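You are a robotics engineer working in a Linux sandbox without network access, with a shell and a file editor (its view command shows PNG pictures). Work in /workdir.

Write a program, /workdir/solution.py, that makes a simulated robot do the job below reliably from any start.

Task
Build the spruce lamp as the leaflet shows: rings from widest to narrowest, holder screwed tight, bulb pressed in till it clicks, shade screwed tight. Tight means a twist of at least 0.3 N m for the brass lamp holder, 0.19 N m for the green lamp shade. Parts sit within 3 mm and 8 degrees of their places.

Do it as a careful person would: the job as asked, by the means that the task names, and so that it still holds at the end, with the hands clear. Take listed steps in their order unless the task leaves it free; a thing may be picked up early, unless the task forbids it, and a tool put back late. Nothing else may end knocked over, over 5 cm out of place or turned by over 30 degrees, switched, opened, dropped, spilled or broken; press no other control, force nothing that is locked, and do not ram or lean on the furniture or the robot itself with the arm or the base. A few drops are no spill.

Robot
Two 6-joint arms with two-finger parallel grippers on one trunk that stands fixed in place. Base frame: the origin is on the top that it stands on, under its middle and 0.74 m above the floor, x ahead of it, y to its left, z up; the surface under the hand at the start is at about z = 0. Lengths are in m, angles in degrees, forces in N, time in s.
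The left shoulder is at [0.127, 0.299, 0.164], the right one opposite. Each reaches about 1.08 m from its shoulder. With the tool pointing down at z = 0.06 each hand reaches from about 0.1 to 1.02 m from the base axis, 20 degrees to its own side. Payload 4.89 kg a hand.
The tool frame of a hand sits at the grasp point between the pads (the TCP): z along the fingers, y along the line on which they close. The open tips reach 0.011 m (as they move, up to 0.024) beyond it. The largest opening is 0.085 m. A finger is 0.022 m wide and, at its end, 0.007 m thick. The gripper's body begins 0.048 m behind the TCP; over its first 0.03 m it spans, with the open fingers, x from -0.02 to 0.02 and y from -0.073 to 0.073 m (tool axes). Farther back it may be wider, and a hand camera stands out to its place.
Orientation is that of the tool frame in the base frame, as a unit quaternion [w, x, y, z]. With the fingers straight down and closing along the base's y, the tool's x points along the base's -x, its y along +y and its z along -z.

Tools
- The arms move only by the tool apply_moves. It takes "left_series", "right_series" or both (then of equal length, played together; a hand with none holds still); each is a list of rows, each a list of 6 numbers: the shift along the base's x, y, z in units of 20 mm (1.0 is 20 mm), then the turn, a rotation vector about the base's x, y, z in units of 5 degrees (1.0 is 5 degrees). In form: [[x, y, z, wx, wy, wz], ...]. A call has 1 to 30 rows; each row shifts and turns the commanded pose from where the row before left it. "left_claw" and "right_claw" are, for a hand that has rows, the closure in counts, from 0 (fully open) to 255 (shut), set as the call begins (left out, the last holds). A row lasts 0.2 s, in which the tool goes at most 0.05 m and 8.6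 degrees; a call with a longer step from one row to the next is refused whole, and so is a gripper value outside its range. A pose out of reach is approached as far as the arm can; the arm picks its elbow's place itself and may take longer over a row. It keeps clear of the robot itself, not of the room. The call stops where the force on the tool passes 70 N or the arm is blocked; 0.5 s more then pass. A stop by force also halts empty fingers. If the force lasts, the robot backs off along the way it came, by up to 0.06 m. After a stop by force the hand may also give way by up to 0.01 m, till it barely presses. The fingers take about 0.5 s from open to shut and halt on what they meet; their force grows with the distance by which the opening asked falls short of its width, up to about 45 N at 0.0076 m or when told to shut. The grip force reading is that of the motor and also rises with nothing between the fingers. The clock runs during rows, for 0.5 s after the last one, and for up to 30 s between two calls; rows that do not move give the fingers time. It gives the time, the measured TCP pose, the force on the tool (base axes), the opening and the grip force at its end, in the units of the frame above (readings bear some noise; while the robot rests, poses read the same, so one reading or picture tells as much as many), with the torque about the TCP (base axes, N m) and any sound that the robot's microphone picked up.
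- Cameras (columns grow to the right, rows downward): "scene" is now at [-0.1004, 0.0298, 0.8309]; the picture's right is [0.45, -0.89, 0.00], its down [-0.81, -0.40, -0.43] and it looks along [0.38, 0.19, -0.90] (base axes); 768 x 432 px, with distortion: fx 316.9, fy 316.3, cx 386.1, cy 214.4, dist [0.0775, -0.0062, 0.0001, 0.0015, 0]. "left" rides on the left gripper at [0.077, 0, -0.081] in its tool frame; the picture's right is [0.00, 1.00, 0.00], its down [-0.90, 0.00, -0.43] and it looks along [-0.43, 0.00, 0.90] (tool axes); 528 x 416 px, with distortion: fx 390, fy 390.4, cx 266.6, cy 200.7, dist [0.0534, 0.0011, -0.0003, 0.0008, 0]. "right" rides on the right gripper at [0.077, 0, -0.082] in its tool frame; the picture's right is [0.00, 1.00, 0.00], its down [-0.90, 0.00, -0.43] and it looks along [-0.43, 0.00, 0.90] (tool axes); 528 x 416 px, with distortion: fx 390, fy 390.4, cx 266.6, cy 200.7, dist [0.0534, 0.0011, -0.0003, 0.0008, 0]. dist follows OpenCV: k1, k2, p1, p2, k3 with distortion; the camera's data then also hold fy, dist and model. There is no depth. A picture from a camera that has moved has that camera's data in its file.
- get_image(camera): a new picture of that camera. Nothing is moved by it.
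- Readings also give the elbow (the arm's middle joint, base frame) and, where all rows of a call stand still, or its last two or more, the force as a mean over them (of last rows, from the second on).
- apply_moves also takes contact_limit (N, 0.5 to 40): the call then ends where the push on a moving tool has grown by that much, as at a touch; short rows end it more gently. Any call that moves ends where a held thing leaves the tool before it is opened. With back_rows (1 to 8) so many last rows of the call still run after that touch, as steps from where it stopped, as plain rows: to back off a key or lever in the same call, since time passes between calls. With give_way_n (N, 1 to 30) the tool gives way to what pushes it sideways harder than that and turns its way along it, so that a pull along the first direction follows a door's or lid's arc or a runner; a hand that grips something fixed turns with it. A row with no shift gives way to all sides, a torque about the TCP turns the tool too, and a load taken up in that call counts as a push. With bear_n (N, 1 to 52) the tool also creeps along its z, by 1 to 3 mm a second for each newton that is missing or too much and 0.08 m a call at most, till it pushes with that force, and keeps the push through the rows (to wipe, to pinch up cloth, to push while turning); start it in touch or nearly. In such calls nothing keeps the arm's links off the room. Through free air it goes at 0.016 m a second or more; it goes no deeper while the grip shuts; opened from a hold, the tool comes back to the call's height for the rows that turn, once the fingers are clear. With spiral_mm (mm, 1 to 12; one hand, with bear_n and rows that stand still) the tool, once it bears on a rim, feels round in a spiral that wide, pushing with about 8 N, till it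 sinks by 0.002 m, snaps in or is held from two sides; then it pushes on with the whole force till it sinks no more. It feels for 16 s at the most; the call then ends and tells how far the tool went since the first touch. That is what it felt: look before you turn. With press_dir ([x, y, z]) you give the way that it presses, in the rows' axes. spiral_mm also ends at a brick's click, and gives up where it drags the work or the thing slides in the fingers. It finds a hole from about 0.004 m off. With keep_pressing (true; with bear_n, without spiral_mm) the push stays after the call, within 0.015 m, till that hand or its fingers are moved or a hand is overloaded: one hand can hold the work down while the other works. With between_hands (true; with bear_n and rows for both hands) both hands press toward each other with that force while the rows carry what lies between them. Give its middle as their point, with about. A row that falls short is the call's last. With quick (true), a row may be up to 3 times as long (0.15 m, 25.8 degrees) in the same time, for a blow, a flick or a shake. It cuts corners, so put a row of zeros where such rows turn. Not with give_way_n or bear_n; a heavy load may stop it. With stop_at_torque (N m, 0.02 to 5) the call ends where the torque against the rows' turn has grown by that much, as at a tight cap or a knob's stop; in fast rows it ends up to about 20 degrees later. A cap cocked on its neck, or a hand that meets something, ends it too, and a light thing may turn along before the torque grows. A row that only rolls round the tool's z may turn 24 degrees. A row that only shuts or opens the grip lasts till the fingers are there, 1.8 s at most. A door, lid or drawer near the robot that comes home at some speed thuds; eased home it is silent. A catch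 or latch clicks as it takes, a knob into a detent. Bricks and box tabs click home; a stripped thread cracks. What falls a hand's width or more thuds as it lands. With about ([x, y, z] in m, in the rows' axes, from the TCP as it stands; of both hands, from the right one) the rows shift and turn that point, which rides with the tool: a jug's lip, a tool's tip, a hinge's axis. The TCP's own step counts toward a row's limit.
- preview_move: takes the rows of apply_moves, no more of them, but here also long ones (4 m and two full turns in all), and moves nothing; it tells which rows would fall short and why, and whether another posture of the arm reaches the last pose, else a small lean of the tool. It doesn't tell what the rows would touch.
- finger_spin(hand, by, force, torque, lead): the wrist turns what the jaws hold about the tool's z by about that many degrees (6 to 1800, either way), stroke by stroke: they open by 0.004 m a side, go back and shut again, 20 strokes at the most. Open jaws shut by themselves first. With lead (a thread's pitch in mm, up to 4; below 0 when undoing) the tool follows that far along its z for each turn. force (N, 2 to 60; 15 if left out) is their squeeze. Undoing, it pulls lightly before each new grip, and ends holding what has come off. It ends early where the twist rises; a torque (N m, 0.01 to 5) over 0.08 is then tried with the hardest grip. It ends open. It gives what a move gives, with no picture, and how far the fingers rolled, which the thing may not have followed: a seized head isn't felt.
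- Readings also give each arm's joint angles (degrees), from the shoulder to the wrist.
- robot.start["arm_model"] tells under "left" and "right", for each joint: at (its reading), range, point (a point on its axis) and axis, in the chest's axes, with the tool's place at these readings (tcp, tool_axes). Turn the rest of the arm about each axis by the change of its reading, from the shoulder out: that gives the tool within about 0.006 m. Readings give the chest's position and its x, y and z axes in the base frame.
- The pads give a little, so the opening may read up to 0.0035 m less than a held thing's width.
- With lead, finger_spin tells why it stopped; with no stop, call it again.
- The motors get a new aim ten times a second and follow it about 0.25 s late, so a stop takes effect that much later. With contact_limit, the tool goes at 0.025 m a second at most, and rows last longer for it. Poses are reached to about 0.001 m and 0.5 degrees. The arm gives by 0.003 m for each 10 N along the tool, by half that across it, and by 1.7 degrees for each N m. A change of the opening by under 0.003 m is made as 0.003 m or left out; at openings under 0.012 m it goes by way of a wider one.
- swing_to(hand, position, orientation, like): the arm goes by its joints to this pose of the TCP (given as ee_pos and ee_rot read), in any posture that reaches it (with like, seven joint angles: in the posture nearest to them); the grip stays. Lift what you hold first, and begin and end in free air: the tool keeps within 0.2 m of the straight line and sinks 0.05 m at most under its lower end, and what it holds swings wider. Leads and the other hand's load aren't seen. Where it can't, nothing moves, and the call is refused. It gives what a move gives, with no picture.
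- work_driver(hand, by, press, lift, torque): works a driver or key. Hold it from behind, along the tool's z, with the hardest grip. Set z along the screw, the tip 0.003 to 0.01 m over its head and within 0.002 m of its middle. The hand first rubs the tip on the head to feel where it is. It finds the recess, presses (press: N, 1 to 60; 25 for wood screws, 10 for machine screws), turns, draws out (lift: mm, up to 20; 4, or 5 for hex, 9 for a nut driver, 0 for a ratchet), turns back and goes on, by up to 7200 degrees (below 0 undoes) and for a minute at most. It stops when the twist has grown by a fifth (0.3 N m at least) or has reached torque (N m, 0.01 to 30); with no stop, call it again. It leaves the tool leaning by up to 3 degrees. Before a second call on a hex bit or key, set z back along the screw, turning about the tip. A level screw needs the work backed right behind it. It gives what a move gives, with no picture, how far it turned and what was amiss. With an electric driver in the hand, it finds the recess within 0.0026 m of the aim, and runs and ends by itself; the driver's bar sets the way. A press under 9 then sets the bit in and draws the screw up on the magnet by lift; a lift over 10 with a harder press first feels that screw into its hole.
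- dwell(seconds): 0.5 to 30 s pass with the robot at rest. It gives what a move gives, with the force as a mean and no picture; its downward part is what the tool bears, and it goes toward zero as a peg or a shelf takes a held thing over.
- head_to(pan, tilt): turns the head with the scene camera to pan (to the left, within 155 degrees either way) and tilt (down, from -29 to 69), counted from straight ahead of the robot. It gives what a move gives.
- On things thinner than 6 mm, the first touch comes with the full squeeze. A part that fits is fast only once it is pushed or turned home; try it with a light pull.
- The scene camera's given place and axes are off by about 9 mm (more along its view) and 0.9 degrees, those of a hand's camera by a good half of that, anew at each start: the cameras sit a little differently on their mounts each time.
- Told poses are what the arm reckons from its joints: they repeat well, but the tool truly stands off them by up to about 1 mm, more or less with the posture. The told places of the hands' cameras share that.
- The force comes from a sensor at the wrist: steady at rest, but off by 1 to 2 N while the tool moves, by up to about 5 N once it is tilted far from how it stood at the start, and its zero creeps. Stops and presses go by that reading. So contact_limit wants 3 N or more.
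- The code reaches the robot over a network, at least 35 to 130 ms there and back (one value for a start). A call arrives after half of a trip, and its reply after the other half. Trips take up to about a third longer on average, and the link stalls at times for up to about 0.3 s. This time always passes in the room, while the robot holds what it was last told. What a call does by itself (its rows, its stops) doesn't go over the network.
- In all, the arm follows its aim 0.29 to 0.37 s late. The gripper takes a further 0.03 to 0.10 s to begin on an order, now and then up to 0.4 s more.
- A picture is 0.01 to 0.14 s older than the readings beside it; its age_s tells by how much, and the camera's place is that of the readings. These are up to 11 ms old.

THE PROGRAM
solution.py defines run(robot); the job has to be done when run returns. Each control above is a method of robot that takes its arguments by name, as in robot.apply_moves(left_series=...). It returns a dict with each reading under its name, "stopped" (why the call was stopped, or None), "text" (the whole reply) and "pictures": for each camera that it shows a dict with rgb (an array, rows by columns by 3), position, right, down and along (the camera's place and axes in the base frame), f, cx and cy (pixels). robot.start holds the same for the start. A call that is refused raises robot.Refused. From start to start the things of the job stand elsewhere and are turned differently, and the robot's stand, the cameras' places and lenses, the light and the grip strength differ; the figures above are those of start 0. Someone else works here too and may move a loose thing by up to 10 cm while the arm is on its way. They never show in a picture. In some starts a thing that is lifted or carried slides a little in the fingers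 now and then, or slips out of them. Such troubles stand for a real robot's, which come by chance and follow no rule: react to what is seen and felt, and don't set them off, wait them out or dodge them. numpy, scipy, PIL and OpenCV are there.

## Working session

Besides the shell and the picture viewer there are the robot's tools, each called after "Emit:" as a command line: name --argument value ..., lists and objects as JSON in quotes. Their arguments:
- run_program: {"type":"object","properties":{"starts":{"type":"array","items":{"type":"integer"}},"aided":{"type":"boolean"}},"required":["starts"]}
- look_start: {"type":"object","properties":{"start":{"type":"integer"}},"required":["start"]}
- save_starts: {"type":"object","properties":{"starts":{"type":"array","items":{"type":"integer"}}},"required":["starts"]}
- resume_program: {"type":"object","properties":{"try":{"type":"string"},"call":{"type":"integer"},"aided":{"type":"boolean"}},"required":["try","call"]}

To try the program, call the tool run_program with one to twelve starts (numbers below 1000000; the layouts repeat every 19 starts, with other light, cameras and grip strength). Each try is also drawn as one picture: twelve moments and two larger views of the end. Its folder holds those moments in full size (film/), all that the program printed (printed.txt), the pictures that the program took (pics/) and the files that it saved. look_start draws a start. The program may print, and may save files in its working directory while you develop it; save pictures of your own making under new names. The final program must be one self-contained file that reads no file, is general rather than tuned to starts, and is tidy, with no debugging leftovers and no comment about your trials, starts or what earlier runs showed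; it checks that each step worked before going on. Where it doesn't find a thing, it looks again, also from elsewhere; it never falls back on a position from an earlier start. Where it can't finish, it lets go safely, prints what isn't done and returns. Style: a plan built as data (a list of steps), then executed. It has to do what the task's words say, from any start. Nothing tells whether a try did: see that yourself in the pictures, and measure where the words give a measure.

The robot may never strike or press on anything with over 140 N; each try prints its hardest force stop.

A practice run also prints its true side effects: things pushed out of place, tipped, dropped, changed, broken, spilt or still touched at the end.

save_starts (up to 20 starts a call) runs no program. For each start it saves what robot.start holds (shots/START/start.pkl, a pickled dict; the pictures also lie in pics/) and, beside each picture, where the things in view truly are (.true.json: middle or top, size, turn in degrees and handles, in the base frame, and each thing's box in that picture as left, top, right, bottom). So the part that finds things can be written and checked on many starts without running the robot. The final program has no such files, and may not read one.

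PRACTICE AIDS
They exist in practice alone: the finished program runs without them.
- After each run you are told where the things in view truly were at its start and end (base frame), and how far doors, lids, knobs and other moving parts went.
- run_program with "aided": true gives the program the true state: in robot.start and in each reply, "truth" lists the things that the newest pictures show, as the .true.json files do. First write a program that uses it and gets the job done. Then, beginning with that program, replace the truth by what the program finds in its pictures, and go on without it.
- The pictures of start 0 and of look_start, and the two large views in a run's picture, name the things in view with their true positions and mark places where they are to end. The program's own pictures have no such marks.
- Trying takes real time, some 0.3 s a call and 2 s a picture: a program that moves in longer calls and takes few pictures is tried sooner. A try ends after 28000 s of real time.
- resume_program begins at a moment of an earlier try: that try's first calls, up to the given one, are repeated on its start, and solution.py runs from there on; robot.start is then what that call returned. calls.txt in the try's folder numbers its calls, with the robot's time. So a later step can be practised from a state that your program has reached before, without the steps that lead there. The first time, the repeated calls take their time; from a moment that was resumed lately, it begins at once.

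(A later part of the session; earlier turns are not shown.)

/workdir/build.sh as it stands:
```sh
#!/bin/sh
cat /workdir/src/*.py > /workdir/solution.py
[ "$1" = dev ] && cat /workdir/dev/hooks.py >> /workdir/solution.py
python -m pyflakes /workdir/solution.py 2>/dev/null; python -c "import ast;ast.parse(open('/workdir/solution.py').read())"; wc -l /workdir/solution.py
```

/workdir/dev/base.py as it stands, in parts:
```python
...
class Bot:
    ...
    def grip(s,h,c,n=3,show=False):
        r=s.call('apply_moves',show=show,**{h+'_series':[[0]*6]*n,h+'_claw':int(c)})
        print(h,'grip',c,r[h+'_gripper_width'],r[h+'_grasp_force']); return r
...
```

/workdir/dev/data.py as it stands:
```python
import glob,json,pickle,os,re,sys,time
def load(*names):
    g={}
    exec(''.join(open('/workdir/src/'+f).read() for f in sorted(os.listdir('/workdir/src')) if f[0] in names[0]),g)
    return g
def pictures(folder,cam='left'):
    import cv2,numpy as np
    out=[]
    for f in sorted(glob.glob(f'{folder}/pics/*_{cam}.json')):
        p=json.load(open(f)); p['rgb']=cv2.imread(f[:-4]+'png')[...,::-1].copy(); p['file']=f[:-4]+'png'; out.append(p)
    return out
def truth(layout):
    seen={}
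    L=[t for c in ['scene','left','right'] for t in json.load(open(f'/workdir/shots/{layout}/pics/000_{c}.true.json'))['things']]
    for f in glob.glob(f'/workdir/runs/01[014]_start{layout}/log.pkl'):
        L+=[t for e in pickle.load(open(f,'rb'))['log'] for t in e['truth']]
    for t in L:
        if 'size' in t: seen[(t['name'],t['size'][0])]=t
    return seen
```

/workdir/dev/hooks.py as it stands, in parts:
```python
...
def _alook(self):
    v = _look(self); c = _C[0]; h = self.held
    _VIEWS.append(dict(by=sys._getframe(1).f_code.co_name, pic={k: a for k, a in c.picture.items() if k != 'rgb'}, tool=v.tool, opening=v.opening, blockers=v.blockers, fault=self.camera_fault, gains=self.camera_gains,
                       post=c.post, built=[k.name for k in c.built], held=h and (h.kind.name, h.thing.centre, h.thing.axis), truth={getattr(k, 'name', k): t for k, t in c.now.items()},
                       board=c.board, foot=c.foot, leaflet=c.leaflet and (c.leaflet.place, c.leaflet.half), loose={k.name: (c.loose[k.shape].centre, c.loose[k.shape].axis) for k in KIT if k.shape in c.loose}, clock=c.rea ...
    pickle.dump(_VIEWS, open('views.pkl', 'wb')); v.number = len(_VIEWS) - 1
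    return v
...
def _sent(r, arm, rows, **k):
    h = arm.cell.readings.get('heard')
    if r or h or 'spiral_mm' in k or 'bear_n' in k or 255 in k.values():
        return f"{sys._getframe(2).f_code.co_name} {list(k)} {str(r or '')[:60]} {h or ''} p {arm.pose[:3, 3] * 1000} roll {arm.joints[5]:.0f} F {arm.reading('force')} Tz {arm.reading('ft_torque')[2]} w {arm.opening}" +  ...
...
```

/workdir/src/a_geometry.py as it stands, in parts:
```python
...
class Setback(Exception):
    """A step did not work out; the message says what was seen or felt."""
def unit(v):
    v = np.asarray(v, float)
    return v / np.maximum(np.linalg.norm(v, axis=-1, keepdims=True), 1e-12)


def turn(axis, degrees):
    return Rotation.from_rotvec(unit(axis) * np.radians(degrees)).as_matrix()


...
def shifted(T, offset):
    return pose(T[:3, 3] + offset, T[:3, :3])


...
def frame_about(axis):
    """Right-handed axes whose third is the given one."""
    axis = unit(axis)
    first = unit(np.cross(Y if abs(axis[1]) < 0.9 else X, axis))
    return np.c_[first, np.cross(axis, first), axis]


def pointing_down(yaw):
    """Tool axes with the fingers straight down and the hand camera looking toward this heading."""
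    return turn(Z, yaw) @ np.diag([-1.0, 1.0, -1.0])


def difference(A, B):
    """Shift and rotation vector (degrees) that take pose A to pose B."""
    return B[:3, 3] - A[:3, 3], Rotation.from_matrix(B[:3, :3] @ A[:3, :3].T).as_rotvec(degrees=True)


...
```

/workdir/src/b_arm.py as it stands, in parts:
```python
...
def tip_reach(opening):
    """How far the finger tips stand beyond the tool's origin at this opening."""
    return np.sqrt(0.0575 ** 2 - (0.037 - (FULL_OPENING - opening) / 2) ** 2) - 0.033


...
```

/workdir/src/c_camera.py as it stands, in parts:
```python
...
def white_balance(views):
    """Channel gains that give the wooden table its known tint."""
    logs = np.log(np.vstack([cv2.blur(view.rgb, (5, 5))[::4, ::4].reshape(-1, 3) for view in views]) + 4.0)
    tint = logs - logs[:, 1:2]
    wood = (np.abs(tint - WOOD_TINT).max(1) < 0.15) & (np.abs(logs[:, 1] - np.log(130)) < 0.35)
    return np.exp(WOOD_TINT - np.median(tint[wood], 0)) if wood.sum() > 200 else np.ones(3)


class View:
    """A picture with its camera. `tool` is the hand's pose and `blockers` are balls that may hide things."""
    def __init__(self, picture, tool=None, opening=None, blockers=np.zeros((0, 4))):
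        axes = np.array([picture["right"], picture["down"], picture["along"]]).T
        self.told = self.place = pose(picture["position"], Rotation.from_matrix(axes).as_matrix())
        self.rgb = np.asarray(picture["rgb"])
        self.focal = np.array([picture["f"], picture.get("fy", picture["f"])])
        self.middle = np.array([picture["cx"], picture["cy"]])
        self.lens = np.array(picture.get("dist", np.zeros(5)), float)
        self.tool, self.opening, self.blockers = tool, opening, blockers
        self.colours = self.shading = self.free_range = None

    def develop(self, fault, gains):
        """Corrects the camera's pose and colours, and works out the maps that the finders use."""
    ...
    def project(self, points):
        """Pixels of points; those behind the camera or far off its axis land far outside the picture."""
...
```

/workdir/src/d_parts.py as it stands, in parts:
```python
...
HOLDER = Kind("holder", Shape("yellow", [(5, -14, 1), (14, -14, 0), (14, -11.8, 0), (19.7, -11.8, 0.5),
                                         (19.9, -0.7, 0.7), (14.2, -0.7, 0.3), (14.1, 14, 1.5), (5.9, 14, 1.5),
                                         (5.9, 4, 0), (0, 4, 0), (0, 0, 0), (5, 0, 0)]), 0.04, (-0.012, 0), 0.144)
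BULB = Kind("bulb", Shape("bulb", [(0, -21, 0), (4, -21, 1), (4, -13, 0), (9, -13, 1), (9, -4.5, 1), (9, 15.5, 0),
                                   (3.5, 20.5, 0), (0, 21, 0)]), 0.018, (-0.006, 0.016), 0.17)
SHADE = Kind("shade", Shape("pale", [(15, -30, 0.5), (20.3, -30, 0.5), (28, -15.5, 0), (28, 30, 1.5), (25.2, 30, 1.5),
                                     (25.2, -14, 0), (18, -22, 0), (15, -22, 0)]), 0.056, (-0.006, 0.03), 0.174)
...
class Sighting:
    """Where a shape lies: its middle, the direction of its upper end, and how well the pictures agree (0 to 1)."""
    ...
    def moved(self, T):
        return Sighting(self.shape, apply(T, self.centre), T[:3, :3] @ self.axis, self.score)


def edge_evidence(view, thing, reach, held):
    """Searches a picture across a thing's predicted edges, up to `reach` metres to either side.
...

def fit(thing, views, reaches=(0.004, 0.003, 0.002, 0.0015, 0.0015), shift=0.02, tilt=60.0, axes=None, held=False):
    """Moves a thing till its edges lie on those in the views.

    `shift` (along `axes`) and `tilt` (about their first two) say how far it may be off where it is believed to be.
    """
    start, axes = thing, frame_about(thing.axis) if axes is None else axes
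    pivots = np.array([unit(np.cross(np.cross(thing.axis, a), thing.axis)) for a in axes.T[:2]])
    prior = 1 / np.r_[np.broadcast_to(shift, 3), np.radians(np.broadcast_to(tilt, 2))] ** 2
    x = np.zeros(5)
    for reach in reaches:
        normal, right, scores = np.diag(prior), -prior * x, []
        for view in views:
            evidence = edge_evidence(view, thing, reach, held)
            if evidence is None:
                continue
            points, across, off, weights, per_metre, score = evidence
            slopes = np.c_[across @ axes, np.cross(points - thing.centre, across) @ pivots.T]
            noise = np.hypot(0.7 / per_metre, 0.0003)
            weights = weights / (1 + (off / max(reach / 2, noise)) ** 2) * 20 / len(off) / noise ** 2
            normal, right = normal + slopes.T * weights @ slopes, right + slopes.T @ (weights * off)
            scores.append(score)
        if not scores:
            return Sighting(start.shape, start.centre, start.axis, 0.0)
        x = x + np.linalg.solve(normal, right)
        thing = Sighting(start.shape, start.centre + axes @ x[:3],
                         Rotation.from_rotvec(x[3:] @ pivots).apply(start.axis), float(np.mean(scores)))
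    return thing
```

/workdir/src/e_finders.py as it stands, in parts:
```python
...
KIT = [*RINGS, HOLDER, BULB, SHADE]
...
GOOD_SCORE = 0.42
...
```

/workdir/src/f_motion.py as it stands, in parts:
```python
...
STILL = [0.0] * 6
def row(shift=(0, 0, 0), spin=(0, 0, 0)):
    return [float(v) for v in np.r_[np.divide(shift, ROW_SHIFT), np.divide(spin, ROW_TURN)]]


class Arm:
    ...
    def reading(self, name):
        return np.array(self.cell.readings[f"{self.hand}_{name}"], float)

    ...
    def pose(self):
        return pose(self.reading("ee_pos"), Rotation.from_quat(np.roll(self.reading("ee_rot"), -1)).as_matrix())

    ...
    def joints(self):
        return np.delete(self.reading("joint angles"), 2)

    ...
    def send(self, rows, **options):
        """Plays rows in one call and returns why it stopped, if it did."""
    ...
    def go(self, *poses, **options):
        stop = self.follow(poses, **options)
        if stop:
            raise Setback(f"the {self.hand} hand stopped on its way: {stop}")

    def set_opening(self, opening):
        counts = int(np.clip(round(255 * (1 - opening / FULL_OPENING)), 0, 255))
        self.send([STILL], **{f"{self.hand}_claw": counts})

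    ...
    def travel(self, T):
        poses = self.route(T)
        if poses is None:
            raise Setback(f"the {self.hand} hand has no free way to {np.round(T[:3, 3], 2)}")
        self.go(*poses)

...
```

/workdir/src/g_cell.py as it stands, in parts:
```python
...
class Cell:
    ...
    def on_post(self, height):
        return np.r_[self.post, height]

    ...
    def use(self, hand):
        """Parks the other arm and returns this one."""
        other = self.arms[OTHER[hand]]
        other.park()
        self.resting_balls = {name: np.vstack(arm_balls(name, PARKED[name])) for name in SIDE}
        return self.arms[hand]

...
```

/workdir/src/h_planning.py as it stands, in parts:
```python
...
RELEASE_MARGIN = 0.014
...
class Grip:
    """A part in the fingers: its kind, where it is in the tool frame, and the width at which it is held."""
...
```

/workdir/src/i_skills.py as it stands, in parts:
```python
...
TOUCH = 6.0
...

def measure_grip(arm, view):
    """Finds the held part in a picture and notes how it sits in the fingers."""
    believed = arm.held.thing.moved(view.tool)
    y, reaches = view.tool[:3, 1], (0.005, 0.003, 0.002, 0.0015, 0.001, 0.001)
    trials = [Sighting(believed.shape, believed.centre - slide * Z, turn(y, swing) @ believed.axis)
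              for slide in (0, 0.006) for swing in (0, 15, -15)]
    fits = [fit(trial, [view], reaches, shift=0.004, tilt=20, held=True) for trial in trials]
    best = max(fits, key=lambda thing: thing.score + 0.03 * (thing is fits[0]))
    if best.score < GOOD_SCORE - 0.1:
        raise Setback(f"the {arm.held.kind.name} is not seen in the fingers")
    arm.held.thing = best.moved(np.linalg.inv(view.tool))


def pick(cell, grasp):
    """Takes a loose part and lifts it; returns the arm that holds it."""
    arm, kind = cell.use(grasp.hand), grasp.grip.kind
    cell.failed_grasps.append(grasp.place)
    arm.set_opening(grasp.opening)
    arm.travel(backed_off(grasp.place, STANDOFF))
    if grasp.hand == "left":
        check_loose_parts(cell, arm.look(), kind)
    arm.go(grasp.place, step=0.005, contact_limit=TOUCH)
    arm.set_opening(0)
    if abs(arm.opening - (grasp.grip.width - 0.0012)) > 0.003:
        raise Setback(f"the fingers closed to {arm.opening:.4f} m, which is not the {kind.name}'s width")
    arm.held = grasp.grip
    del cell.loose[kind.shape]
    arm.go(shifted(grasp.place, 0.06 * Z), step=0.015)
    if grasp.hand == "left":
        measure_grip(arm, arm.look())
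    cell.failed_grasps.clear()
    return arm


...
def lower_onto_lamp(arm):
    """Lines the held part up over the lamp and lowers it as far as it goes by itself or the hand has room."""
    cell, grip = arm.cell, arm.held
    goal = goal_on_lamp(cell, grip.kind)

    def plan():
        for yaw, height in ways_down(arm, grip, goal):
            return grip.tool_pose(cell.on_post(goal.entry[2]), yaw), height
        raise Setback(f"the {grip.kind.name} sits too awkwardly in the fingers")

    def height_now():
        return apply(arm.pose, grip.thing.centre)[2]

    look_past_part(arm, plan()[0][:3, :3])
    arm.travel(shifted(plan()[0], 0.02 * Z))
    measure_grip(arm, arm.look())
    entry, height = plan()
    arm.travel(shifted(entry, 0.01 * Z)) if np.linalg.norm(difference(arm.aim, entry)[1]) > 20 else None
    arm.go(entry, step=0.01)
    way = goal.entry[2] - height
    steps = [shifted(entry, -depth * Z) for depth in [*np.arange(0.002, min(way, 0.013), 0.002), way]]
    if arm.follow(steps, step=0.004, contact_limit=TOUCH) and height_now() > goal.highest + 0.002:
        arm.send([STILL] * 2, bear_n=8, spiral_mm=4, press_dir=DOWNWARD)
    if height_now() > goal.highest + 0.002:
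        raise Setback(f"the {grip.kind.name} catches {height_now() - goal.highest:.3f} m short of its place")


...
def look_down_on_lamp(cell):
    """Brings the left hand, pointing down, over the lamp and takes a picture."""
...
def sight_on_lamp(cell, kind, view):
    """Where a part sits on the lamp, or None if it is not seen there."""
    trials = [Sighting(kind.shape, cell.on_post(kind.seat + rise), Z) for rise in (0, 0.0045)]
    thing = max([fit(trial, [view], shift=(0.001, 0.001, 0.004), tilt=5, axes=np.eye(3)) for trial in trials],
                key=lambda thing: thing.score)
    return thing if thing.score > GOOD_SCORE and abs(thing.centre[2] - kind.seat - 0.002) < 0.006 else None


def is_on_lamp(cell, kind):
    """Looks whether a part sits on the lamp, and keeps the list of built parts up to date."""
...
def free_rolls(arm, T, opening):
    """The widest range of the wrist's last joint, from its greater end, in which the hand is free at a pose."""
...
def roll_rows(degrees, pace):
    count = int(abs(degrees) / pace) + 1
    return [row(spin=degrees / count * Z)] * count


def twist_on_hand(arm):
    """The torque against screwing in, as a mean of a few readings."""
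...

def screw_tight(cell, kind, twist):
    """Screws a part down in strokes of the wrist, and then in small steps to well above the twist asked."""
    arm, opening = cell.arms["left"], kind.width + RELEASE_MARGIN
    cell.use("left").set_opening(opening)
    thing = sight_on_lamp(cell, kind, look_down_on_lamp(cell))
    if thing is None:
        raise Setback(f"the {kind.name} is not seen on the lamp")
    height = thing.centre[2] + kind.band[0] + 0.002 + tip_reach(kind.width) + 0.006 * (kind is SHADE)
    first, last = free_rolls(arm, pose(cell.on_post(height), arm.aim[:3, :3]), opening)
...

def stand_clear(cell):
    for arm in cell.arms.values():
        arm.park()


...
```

```bash
cd /workdir
cut -c1-190 runs/014_start6/log.txt
```

```text
  32.1 sight_lamp #7 0.71 post [-0.4 -0.8]
  32.1 survey #7 fault [ 1.5  1.5 -3.6] 
         ring 1 tilt 0.0 score 0.71 err [ 0.1 -0.1  0. ] true tilt 0
         ring 2 tilt 0.0 score 0.68 err [-0.1  0.3  0. ] true tilt 0
         ring 3 tilt 0.0 score 0.73 err [0.3 0.4 0. ] true tilt 0
         ring 4 tilt 0.0 score 0.71 err [ 0.1 -0.4  0. ] true tilt 0
         ring 5 tilt 0.0 score 0.75 err [ 0.2 -0.4  0. ] true tilt 0
         ring 6 tilt 0.0 score 0.72 err [-0.1 -0.2  0. ] true tilt 0
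         holder tilt 39.2 score 0.71 err [-0.2  0.4 -0.2] true tilt 37
         bulb tilt 89.2 score 0.79 err [ 0.2 -0.7  0.8] true tilt 90
         shade tilt 0.0 score 0.73 err [-0.1  0.2  0. ] true tilt 0
  32.1 grasp_for_mounting left ring 1 lean 0 in hand [ 0.   0.  14.3] [-0.  0.] spare 16
  57.9 send set_opening ['left_claw']   p [491.1 279.6  34.5] roll 7 F [-0.3  0.3  0.2] Tz 0.01 w 0.0583
  59.6 measure_grip #9 ring 1 in hand [-0.2 -0.3 14.4] [-0.9 -0.1] tilt 1.1 score 0.67 err [ 0.4 -0.6  0.1] true tilt 0
  62.3 sight_lamp #10 0.85 post [-0.1 -0.6]
  62.3 measure_grip #10 ring 1 in hand [-0.2 -0.4 15. ] [-0.7 -0.1] tilt 0.4 score 0.67 err [ 0.1 -0.1 -1. ] true tilt 1
  63.9 measure_grip #11 ring 1 in hand [ 0.2 -0.3 14.4] [-1.   0.2] tilt 0.3 score 0.77 err [ 0.  -0.5  0.2] true tilt 1
  71.0 lower_onto_lamp z 0.0838 F [ 0.   0.5 -0.6]
  75.4 stack_top #12 0.0515
  75.4 grasp_for_mounting left ring 2 lean 0 in hand [ 0.   0.  15.6] [0. 0.] spare 16
  85.8 send set_opening ['left_claw']   p [ 27.8 102.1  35.8] roll 6 F [0.4 0.4 0.1] Tz 0.0 w 0.0519
  87.8 measure_grip #14 ring 2 in hand [-0.8 -0.  16.2] [-0.7  0.7] tilt 1.1 score 0.59 err [ 0.8 -0.8 -0.6] true tilt 0
  91.4 sight_lamp #15 0.83 post [-0.1 -0.6]
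  91.4 measure_grip #15 ring 2 in hand [-0.5 -0.4 16.2] [-0.4  0.1] tilt 0.8 score 0.66 err [ 0.4 -0.3  0.1] true tilt 1
  93.1 measure_grip #16 ring 2 in hand [-0.2 -0.  16. ] [-0.5 -0.1] tilt 0.3 score 0.74 err [-0.1 -0.4 -0. ] true tilt 1
 100.4 lower_onto_lamp z 0.0821 F [ 0.2  0.  -1. ]
 104.8 stack_top #17 0.0670
 104.8 grasp_for_mounting left ring 3 lean 0 in hand [ 0.   0.  16.8] [ 0. -0.] spare 16
 115.7 send set_opening ['left_claw']   p [441.6 479.3  37.5] roll 7 F [0.  0.2 0.1] Tz 0.01 w 0.0444
 117.5 measure_grip #19 ring 3 in hand [ 0.1 -0.1 16.9] [-1.2  0.2] tilt 1.3 score 0.73 err [-0.  -0.5  0.6] true tilt 0
 120.2 sight_lamp #20 0.88 post [-0.2 -0.5]
 120.2 measure_grip #20 ring 3 in hand [ 0.2 -0.4 17.1] [-0.7  0. ] tilt 0.4 score 0.72 err [-0.2 -0.6  0.5] true tilt 1
 121.9 measure_grip #21 ring 3 in hand [-0.2 -0.1 17.3] [-1.2 -0. ] tilt 0.6 score 0.77 err [ 0.2 -0.2  0.4] true tilt 0
 129.0 lower_onto_lamp z 0.0809 F [ 0.1 -0.1 -0.6]
 133.3 stack_top #22 0.0845
 133.3 grasp_for_mounting left ring 4 lean 0 in hand [ 0.   0.  17.7] [-0. -0.] spare 16
 143.8 send set_opening ['left_claw']   p [545.1 345.4  38.4] roll 4 F [ 0.2 -0.2  0.1] Tz -0.01 w 0.0387
 145.5 measure_grip #24 ring 4 in hand [-0.9 -0.1 19. ] [0. 1.] tilt 1.0 score 0.62 err [ 0.9  0.3 -0.5] true tilt 0
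 148.2 sight_lamp #25 0.87 post [-0.2 -0.7]
 148.2 measure_grip #25 ring 4 in hand [-0.2 -0.6 18.5] [-0.3  1. ] tilt 0.1 score 0.77 err [ 0.6 -0.9 -0.3] true tilt 1
 149.9 measure_grip #26 ring 4 in hand [ 0.4 -0.5 18. ] [-0.4  1.2] tilt 0.3 score 0.83 err [-0.1 -0.7  0.1] true tilt 1
 156.6 lower_onto_lamp z 0.0914 F [ 0.4  0.3 -0.4]
 160.9 stack_top #27 0.0995
 160.9 grasp_for_mounting left ring 5 lean 0 in hand [ 0.   0.  18.4] [-0. -0.] spare 16
 170.8 send set_opening ['left_claw']   p [398.4 319.3  38.6] roll 4 F [0.3 0.1 0.4] Tz 0.0 w 0.0328
 172.5 measure_grip #29 ring 5 in hand [-0.  -0.4 18.8] [1.1 2.8] tilt 3.1 score 0.51 err [ 0.7 -0.  -0. ] true tilt 0
 174.6 sight_lamp #30 0.87 post [-0.2 -0.6]
 174.6 measure_grip #30 ring 5 in hand [ 0.7 -0.2 18.5] [-0.6  0.7] tilt 2.9 score 0.84 err [-0.5  0.2  0. ] true tilt 3
 176.3 measure_grip #31 ring 5 in hand [ 0.6 -0.3 18.5] [-0.3  0.5] tilt 0.3 score 0.81 err [ 0.3 -0.  -0.2] true tilt 1
 182.0 lower_onto_lamp z 0.1078 F [ 0.6  0.3 -0.2]
 186.3 stack_top #32 0.1140
 186.3 grasp_for_mounting left ring 6 lean 0 in hand [ 0.  0. 19.] [0. 0.] spare 16
 195.4 send set_opening ['left_claw']   p [392.5 408.   39.4] roll 4 F [0.5 0.4 0. ] Tz 0.02 w 0.0268
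 197.1 measure_grip #34 ring 6 in hand [ 0.5 -0.4 18.6] [0.3 2.6] tilt 2.5 score 0.69 err [0.3 0.1 0.5] true tilt 0
 199.4 sight_lamp #35 0.89 post [-0.4 -0.6]
 199.4 measure_grip #35 ring 6 in hand [ 1.5 -0.1 18.1] [-0.5  0.2] tilt 2.4 score 0.87 err [-0.9 -0.   0.8] true tilt 2
 201.1 measure_grip #36 ring 6 in hand [ 1.5 -0.1 17.8] [-0.1  0.4] tilt 0.6 score 0.84 err [-0.8  0.4  1.6] true tilt 0
 205.5 send follow ['contact_limit'] stopped in row 11 (left hand): the force on the tool changed  p [269.2 270.7 156.2] roll 5 F [-0.2  0.4 -1.2] Tz 0.0 w 0.0264
 213.2 send lower_onto_lamp ['bear_n', 'spiral_mm', 'press_dir'] stopped in row 2 (left hand): it sank and bears again, or is  p [266.4 270.8 142. ] roll 5 F [4.1 0.5 0. ] Tz 0.0 w 0.0264 | 
 213.2 lower_onto_lamp z 0.1241 F [4.1 0.5 0. ]
 217.3 stack_top #37 0.1310
 217.3 grasp_for_mounting left holder lean 24 in hand [-2.1  0.  12. ] [-19.6   0. ] spare 16
 228.3 send set_opening ['left_claw']   p [372.  132.5  34.9] roll 18 F [ 0.9 -1.8  0.6] Tz -0.04 w 0.0387
 230.0 measure_grip #39 holder in hand [-3.3 -0.4 12.1] [-19.5   1.1] tilt 38.7 score 0.76 err [-0.  -0.4 -0.5] true tilt 37
 232.8 sight_lamp #40 0.88 post [-0.8  0. ]
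 232.8 measure_grip #40 holder in hand [-3.4  0.2 12.5] [-19.6   1.2] tilt 0.2 score 0.76 err [ 0.6 -0.4 -0.1] true tilt 1
 234.3 measure_grip #41 holder in hand [-3.3  0.1 12.5] [-19.6   1.1] tilt 0.3 score 0.75 err [1.2 0.2 0.1] true tilt 1
 238.6 lower_onto_lamp z 0.1482 F [3.9 0.6 3. ]
 244.1 sight_on_lamp #42 holder z 0.1463 tilt 0.5 score 0.85 err [ 0.5  0.1 -1.7] true tilt 0
 246.5 sight_on_lamp #43 holder z 0.1466 tilt 0.6 score 0.85 err [ 0.5  0.1 -1.4] true tilt 0
 249.5 twist_on_hand 0.003 roll 4 z 0.2282
 257.0 send set_opening ['left_claw']   p [266.9 270.5 159.5] roll 165 F [0.3 0.8 0. ] Tz -0.01 w 0.04
 262.7 send screw_tight ['bear_n', 'stop_at_torque']   p [266.8 270.6 158.1] roll -165 F [-0.3  0.6  2.8] Tz 0.03 w 0.04
 271.0 send set_opening ['left_claw']   p [267.5 270.9 157.1] roll 165 F [-2.6 -0.9  0.5] Tz -0.04 w 0.04
 277.1 send screw_tight ['bear_n', 'stop_at_torque']   p [267.4 270.8 155.5] roll -165 F [-0.5  0.8  3.8] Tz 0.03 w 0.04
 285.2 send set_opening ['left_claw']   p [267.4 271.1 154.3] roll 165 F [ 0.  -2.  -0.5] Tz 0.0 w 0.04
 289.7 send screw_tight ['bear_n', 'stop_at_torque']   p [267.2 271.2 152.9] roll -165 F [ 1.8 -4.   3.2] Tz 0.03 w 0.04
 298.4 send set_opening ['left_claw']   p [267.2 271.2 152.4] roll 165 F [ 1.4  0.3 -0.3] Tz -0.01 w 0.04
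 300.4 send screw_tight ['bear_n', 'stop_at_torque'] stopped in row 6 (left hand): the torque grew by the amount   p [267.7 271.5 152. ] roll 78 F [-0.4  1.2  2.3] Tz -0.22 w 0.04
 312.7 send screw_tight ['bear_n', 'stop_at_torque'] stopped in row 2 (left hand): the torque grew by the amount   p [267.9 270.9 151.8] roll 50 F [1.5 1.3 0.7] Tz -0.35 w 0.0387
 319.3 twist_on_hand 0.345 roll 45 z 0.1518
 323.1 twist_on_hand 0.402 roll 43 z 0.1518
 327.8 twist_on_hand 0.227 roll 39 z 0.1518
 332.5 twist_on_hand 0.305 roll 35 z 0.1517
 336.3 twist_on_hand 0.465 roll 33 z 0.1517
 338.9 sight_on_lamp #44 holder z 0.1419 tilt 1.3 score 0.83 err [ 0.6 -0.1 -2.1] true tilt 0
 338.9 grasp_for_mounting left bulb lean 9 in hand [-4.9 -0.  20.3] [56.4  0. ] spare 16
 353.9 send set_opening ['left_claw']   p [213.2  89.7  40.1] roll -154 F [0.9 0.1 0.2] Tz 0.01 w 0.0176
 355.9 measure_grip #46 bulb in hand [-5.7  0.2 21. ] [56.6 -0.1] tilt 90.3 score 0.62 err [ 0.1  0.2 -0.1] true tilt 90
 365.0 sight_lamp #47 0.77 post [-0.3 -0.5]
 365.0 measure_grip #47 bulb in hand [-11.1  -0.2  21.4] [57.3 -0.7] tilt 9.4 score 0.36 err [-1.2  0.2 -2.3] true tilt 2
 367.3 measure_grip #48 bulb in hand [-8.6 -0.2 19.2] [57.  -0.3] tilt 6.2 score 0.44 err [ 0.1 -0.   0.8] true tilt 7
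 371.4 lower_onto_lamp z 0.1715 F [1.1 0.4 2.6]
 379.4 send press_till_click []  snap p [287.1 270.8 180.5] roll 0 F [ 4.8  2.3 24.4] Tz 0.0 w 0.0172
 386.7 sight_on_lamp #49 bulb z 0.1735 tilt 9.1 score 0.49 err [ 0.4 -0.4  3.5] true tilt 0
 386.7 grasp_for_mounting left shade lean 0 in hand [ 0.  -0.  17.9] [0. 0.] spare 16
 397.1 send set_opening ['left_claw']   p [309.9  92.5  59.8] roll -4 F [ 0.5 -0.4 -0.1] Tz 0.0 w 0.0557
 399.0 measure_grip #51 shade in hand [-0.8 -0.3 17.6] [0.7 0.2] tilt 0.6 score 0.58 err [0.9 0.1 0.1] true tilt 0
 401.8 sight_lamp #52 0.68 post [ 1.1 -0.3]
 401.8 measure_grip #52 shade in hand [-0.4  0.1 17.4] [0.1 0.2] tilt 0.4 score 0.71 err [-0.1  0.2  0.7] true tilt 0
 403.2 measure_grip #53 shade in hand [-0.3  0.1 17.3] [0.2 0.1] tilt 0.2 score 0.66 err [ 0.3 -0.3  1. ] true tilt 0
 409.1 send follow ['contact_limit'] stopped in row 17 (left hand): the force on the tool changed  p [267.6 270.4 197.3] roll 4 F [-1.9  0.2  0.4] Tz 0.02 w 0.0557
 409.1 lower_onto_lamp z 0.1800 F [-1.9  0.2  0.4]
 413.4 sight_on_lamp #54 shade z 0.1798 tilt 0.4 score 0.85 err [ 0.7 -0.7  0.8] true tilt 0
 415.7 sight_on_lamp #55 shade z 0.1797 tilt 0.5 score 0.81 err [ 0.7 -0.7  0.7] true tilt 0
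 418.7 twist_on_hand -0.020 roll 4 z 0.2744
 427.0 send set_opening ['left_claw']   p [268.4 270.4 202.4] roll 165 F [-0.2 -1.1  0. ] Tz 0.01 w 0.0557
 431.6 send screw_tight ['bear_n', 'stop_at_torque']   p [269.1 270.6 199.7] roll -166 F [3.6 0.7 2.1] Tz 0.03 w 0.0557
 439.8 send set_opening ['left_claw']   p [267.7 270.6 199.5] roll 165 F [0.  0.3 2.9] Tz 0.0 w 0.0557
 446.4 send screw_tight ['bear_n', 'stop_at_torque']   p [267.4 270.4 196.4] roll -165 F [0.5 0.3 0. ] Tz 0.05 w 0.0557
 455.0 send set_opening ['left_claw']   p [268.2 270.6 196.3] roll 164 F [-0.3 -1.1 -0.5] Tz -0.01 w 0.0557
 456.4 send screw_tight ['bear_n', 'stop_at_torque'] stopped in row 4 (left hand): the torque grew by the amount   p [268.3 270.4 195.9] roll 121 F [ 1.9 -0.1  0. ] Tz -0.23 w 0.0557
 462.1 twist_on_hand 0.217 roll 116 z 0.1959
 465.9 twist_on_hand 0.208 roll 114 z 0.1959
 469.7 twist_on_hand 0.225 roll 112 z 0.1959
 473.5 twist_on_hand 0.240 roll 110 z 0.1959
 477.2 twist_on_hand 0.250 roll 108 z 0.1959
 481.0 twist_on_hand 0.265 roll 106 z 0.1958
 484.8 twist_on_hand 0.260 roll 104 z 0.1958
 488.6 twist_on_hand 0.290 roll 102 z 0.1958
 491.1 sight_on_lamp #56 shade z 0.1740 tilt 0.3 score 0.85 err [0.1 0.1 1. ] true tilt 0
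 500.5 PRINT The lamp is built.
```

View /workdir/runs/014_start6/film.png

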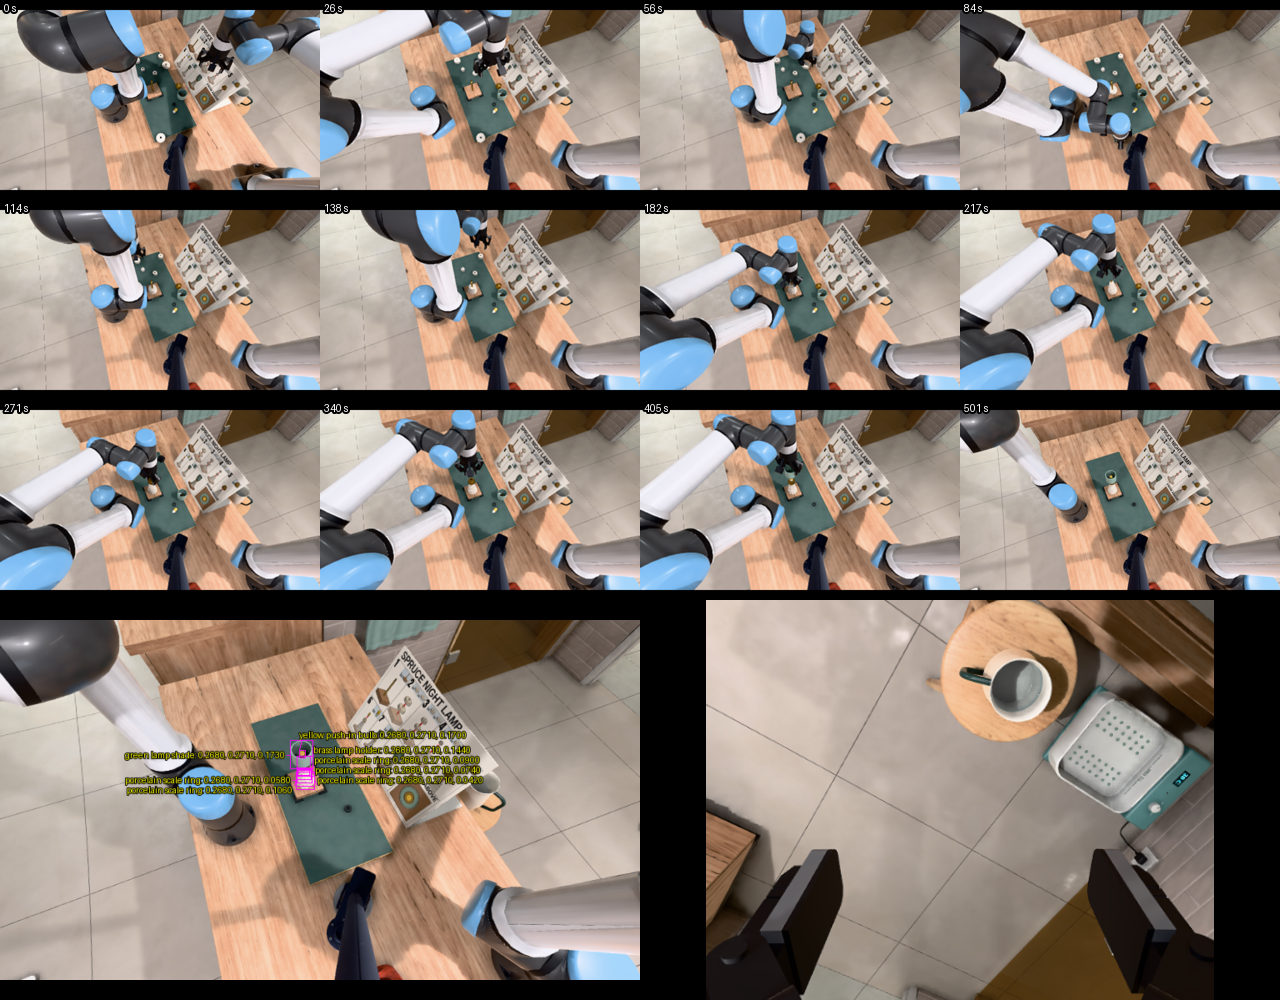

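```bash
cd /workdir; cat > dev/replay.py <<'E'
from data import *
globals().update(load('abcdefghi'))
np.set_printoptions(suppress=True,precision=1,linewidth=200)
NAME={k.name:k for k in KIT}
def entries(run):
    E=pickle.load(open(f'/workdir/runs/{run}/views.pkl','rb'))
    files=sorted(glob.glob(f'/workdir/runs/{run}/pics/*_left.json')+glob.glob(f'/workdir/runs/{run}/pics/*_right.json'))
    P=[(f,np.array(json.load(open(f))['position'])) for f in files]; k=0
    for i,e in enumerate(E):
        for j in range(k,len(P)):
            if np.abs(P[j][1]-e['pic']['position']).max()<2e-4 and not os.path.basename(P[j][0]).startswith('000'): e['file']=P[j][0][:-4]+'png'; k=j+1; break
        e['n']=i; e['run']=run
    return E
def view(e,fault=None,gains=None):
    v=View(dict(e['pic'],rgb=cv2.imread(e['file'])[...,::-1].copy()),e['tool'],e['opening'],e['blockers'])
    gains=e['gains'] if gains is None else gains
    return v.develop(e['fault'] if fault is None else fault,white_balance([v]) if gains is None else gains)
def draw(v,things,size=130,scale=2,held=True,centre=None):
    c=v.project(things[0].centre if centre is None else centre); l,t=np.round(c-size/2).astype(int)
    M=np.array([[scale,0,(-l+0.5)*scale-0.5],[0,scale,(-t+0.5)*scale-0.5]],float)
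    im=cv2.warpAffine(v.rgb,M,(int(round(size*scale)),)*2,flags=cv2.INTER_CUBIC)
    for th,col in zip(things,[(255,0,0),(0,0,255),(255,0,255)]):
        ev=edge_evidence(v,th,0.0015,held)
        if ev is None: continue
        for p in v.project(ev[0])@M[:,:2].T+M[:,2]: cv2.circle(im,tuple((p*16).round().astype(int)),16,col,-1,cv2.LINE_AA,4)
    return im
def sheet(tiles,cols,out='/workdir/m.png'):
    tiles=list(tiles)+[tiles[0]*0]*(-len(tiles)%cols)
    cv2.imwrite(out,np.vstack([np.hstack(tiles[i:i+cols]) for i in range(0,len(tiles),cols)])[...,::-1])
def held(e): return Sighting(NAME[e['held'][0]].shape,*e['held'][1:]).moved(e['tool'])
E
cat > dev/t.py <<'E'
from replay import *
E=entries('014_start6'); tiles=[]
for n in (46,47,48):
    v=view(E[n]); tiles.append(draw(v,[held(E[47]).moved(E[n]['tool']@np.linalg.inv(E[47]['tool']))],200,2))
v=view(E[49]); tiles.append(draw(v,[Sighting(BULB.shape,np.r_[E[49]['post'],0.17],Z)],200,2))
for n in (46,47,48):
    v=view(E[n]); v.rgb=np.uint8(np.dstack([v.colours['yellow'],v.colours['bulb'],v.colours['white']])*255); tiles.append(draw(v,[held(E[47]).moved(E[n]['tool']@np.linalg.inv(E[47]['tool']))],200,2))
v=view(E[36]); tiles.append(draw(v,[held(E[36])],200,2))
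sheet(tiles,4)
E
python dev/t.py; ls -la --time-style=full-iso runs/014_start6 | head -12
```

```text
total 1844
drwxr-xr-x  4 agent agent    4096 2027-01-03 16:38:29.722195842 +0000 .
drwxr-xr-x 30 agent agent    4096 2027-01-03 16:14:24.782260733 +0000 ..
-rw-r--r--  1 agent agent    8393 1970-01-01 00:00:00.000000000 +0000 calls.txt
drwxr-xr-x  2 agent agent    4096 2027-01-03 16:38:29.682195844 +0000 film
-rw-r--r--  1 agent agent 1571544 1970-01-01 00:00:00.000000000 +0000 film.png
-rw-r--r--  1 agent agent   10669 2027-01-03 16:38:13.175845928 +0000 log.txt
drwxr-xr-x  2 agent agent    4096 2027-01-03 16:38:03.778707370 +0000 pics
-rw-r--r--  1 agent agent      19 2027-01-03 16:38:13.175845928 +0000 printed.txt
-rw-r--r--  1 agent agent   77883 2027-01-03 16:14:24.791267637 +0000 solution.py
-rw-r--r--  1 agent agent  185455 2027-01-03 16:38:03.822197005 +0000 views.pkl
```

View /workdir/m.png

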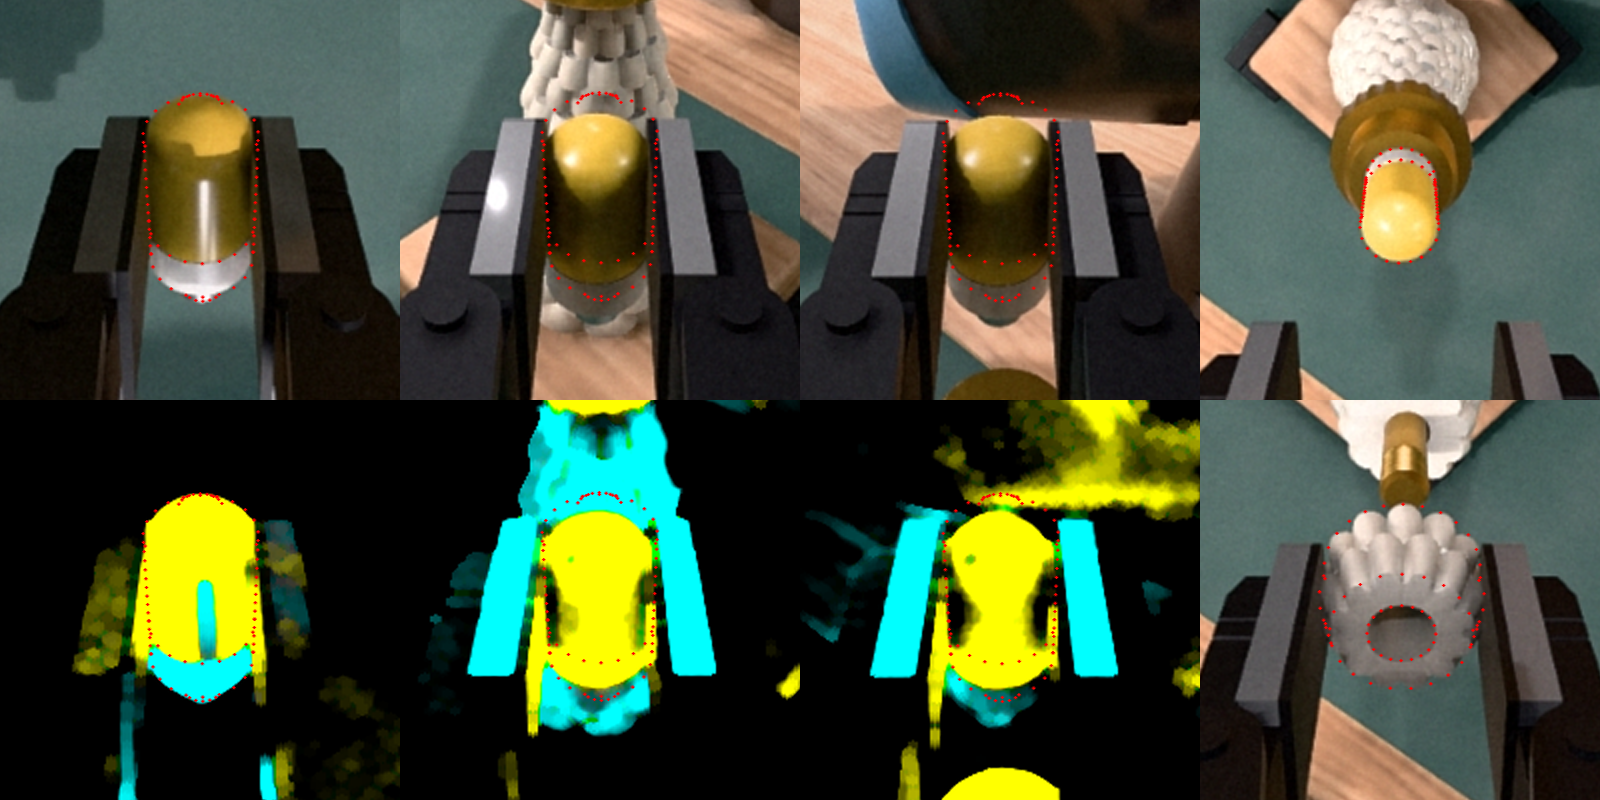

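```bash
cd /workdir; python - <<'E'
import re
p='src/d_parts.py'; s=open(p).read()
s=s.replace('shift=0.02, tilt=60.0, axes=None, held=False):','shift=0.02, tilt=60.0, held=False):')
s=s.replace('''    `shift` (along `axes`) and `tilt` (about their first two) say how far it may be off where it is believed to be.
    """
    start, axes = thing, frame_about(thing.axis) if axes is None else axes
    pivots = np.array([unit(np.cross(np.cross(thing.axis, a), thing.axis)) for a in axes.T[:2]])
    prior = 1 / np.r_[np.broadcast_to(shift, 3), np.radians(np.broadcast_to(tilt, 2))] ** 2
''','''    `shift` (along the base's axes) and `tilt` say how far it may be off where it is believed to be.
    """
    start, pivots = thing, frame_about(thing.axis).T[:2]
    prior = 1 / np.r_[np.broadcast_to(shift, 3), np.radians([tilt, tilt])] ** 2
''').replace('np.c_[across @ axes, np.cross','np.c_[across, np.cross').replace('start.centre + axes @ x[:3]','start.centre + x[:3]')
s=s.replace('(14.2, -0.7, 0.3), (14.1, 14, 1.5)','(14.2, -0.7, 0.3), (13.8, 14, 1.5)')
open(p,'w').write(s)
for p in ['src/e_finders.py','src/g_cell.py','src/i_skills.py']:
    s=open(p).read(); s=re.sub(r',\s*axes=np.eye\(3\)','',s); open(p,'w').write(s)
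p='src/i_skills.py'; s=open(p).read()
a=s.index('def measure_grip'); b=s.index('def pick(')
s=s[:a]+'''def measure_grip(arm, view):
    """Finds the held part in a picture and notes how it sits in the fingers.

    One picture says little about depth, so a part is taken to have slid only downward unless that fits much worse.
    """
    believed = arm.held.thing.moved(view.tool)

    def refit(slide, swing, shift, tilt):
        trial = Sighting(believed.shape, believed.centre - slide * Z, turn(view.tool[:3, 1], swing) @ believed.axis)
        return fit(trial, [view], (0.005, 0.003, 0.002, 0.0015, 0.001, 0.001), shift, tilt, held=True)

    slid = [refit(slide, 0, (0.0004, 0.0004, 0.002), 1.5) for slide in (0, 0.004, 0.008)]
    swung = [refit(slide, swing, 0.004, 20) for slide in (0, 0.006) for swing in (0, 15, -15)]
    best = max([(thing.score + bonus, k, thing) for k, (thing, bonus) in
                enumerate(zip(slid + swung, [0.08, 0.06, 0.06] + [0] * 6))])[2]
    if best.score < GOOD_SCORE - 0.1:
        raise Setback(f"the {arm.held.kind.name} is not seen in the fingers")
    arm.held.thing = best.moved(np.linalg.inv(view.tool))


'''+s[b:]
s=s.replace('''    arm.held = grasp.grip
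    del cell.loose[kind.shape]
''','''    arm.held = Grip(kind, cell.loose.pop(kind.shape).moved(np.linalg.inv(arm.pose)), grasp.grip.width)
    arm.held.thing.centre[1] = 0
''')
s=s.replace('''    trials = [Sighting(kind.shape, cell.on_post(kind.seat + rise), Z) for rise in (0, 0.0045)]
    thing = max([fit(trial, [view], shift=(0.001, 0.001, 0.004), tilt=5) for trial in trials],
                key=lambda thing: thing.score)''','''    trials = [Sighting(kind.shape, cell.on_post(kind.seat + rise), Z) for rise in (0, 0.0045)]
    thing = max([fit(trial, [view], shift=(0.0005, 0.0005, 0.003), tilt=1) for trial in trials],
                key=lambda thing: thing.score)''')
a=s.index('def screw_tight'); b=s.index('def stand_clear')
s=s[:a]+'''def turn_stroke(arm, last, slack, wanted):
    """Turns the held part till the wrist is at `last`: briskly while it runs free, then in small steps.

    Returns whether the twist has reached what is wanted.
    """
    free_steps = 0 if arm.reading("ft_torque")[2] - slack > 0.1 else 12
    while arm.joints[5] > last + 3:
        if free_steps >= 12:
            arm.send(roll_rows(last - arm.joints[5], 12), bear_n=3, stop_at_torque=0.12)
            free_steps = 0
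            continue
        arm.send([row(spin=-3 * Z)])
        twist = arm.reading("ft_torque")[2] - slack
        if twist > wanted and twist_on_hand(arm) - slack > wanted:
            return True
        free_steps = free_steps + 1 if twist < 0.08 else 0
    return False


def screw_tight(cell, kind, twist):
    """Screws a part down in strokes of the wrist, to half as much again as the twist asked."""
    arm, opening = cell.use("left"), kind.width + RELEASE_MARGIN
    arm.set_opening(opening)
    if not is_on_lamp(cell, kind):
        raise Setback(f"the {kind.name} is not seen on the lamp")
    centre = cell.on_post(kind.seat + kind.band[0] + (0.008 if kind is SHADE else 0.002) + tip_reach(kind.width))
    first, last = free_rolls(arm, pose(centre, arm.aim[:3, :3]), opening)
    slack, tight = twist_on_hand(arm), False
    for _ in range(int(1800 / (first - last)) + 2):
        arm.send(roll_rows(first - arm.joints[5], 22) + [STILL])
        arm.go(pose(centre, pointing_down(np.degrees(np.arctan2(-arm.aim[1, 0], -arm.aim[0, 0])))),
               step=0.005, contact_limit=TOUCH)
        close_on(arm, kind, kind.width)
        tight = turn_stroke(arm, last, slack, 1.5 * twist)
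        arm.set_opening(opening)
        if tight:
            break
    thing = sight_on_lamp(cell, kind, look_down_on_lamp(cell))
    if not tight or thing is None or thing.centre[2] > kind.seat + 0.003:
        raise Setback(f"the {kind.name} is not screwed down")


'''+s[b:]
s=s.replace('''    arm.set_opening(0)
    if abs(arm.opening - (grasp.grip.width - 0.0012)) > 0.003:
        raise Setback(f"the fingers closed to {arm.opening:.4f} m, which is not the {kind.name}'s width")
''','''    close_on(arm, kind, grasp.grip.width)
''').replace('''def pick(''','''def close_on(arm, kind, width):
    arm.set_opening(0)
    if abs(arm.opening + 0.0008 - width) > 0.003:
        raise Setback(f"the fingers closed to {arm.opening:.4f} m, which is not the {kind.name}'s width")


def pick(''')
s=s.replace('''    arm.travel(shifted(entry, 0.01 * Z)) if np.linalg.norm(difference(arm.aim, entry)[1]) > 20 else None
''','''    if np.linalg.norm(difference(arm.aim, entry)[1]) > 10:
        arm.travel(shifted(entry, 0.02 * Z))
''')
open(p,'w').write(s)
E
sed -i "s/ or 255 in k.values():/ or (255 in k.values() and arm.pose[2, 3] < 0.12):/" dev/hooks.py; ./build.sh dev
```

```text
1617 /workdir/solution.py
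```

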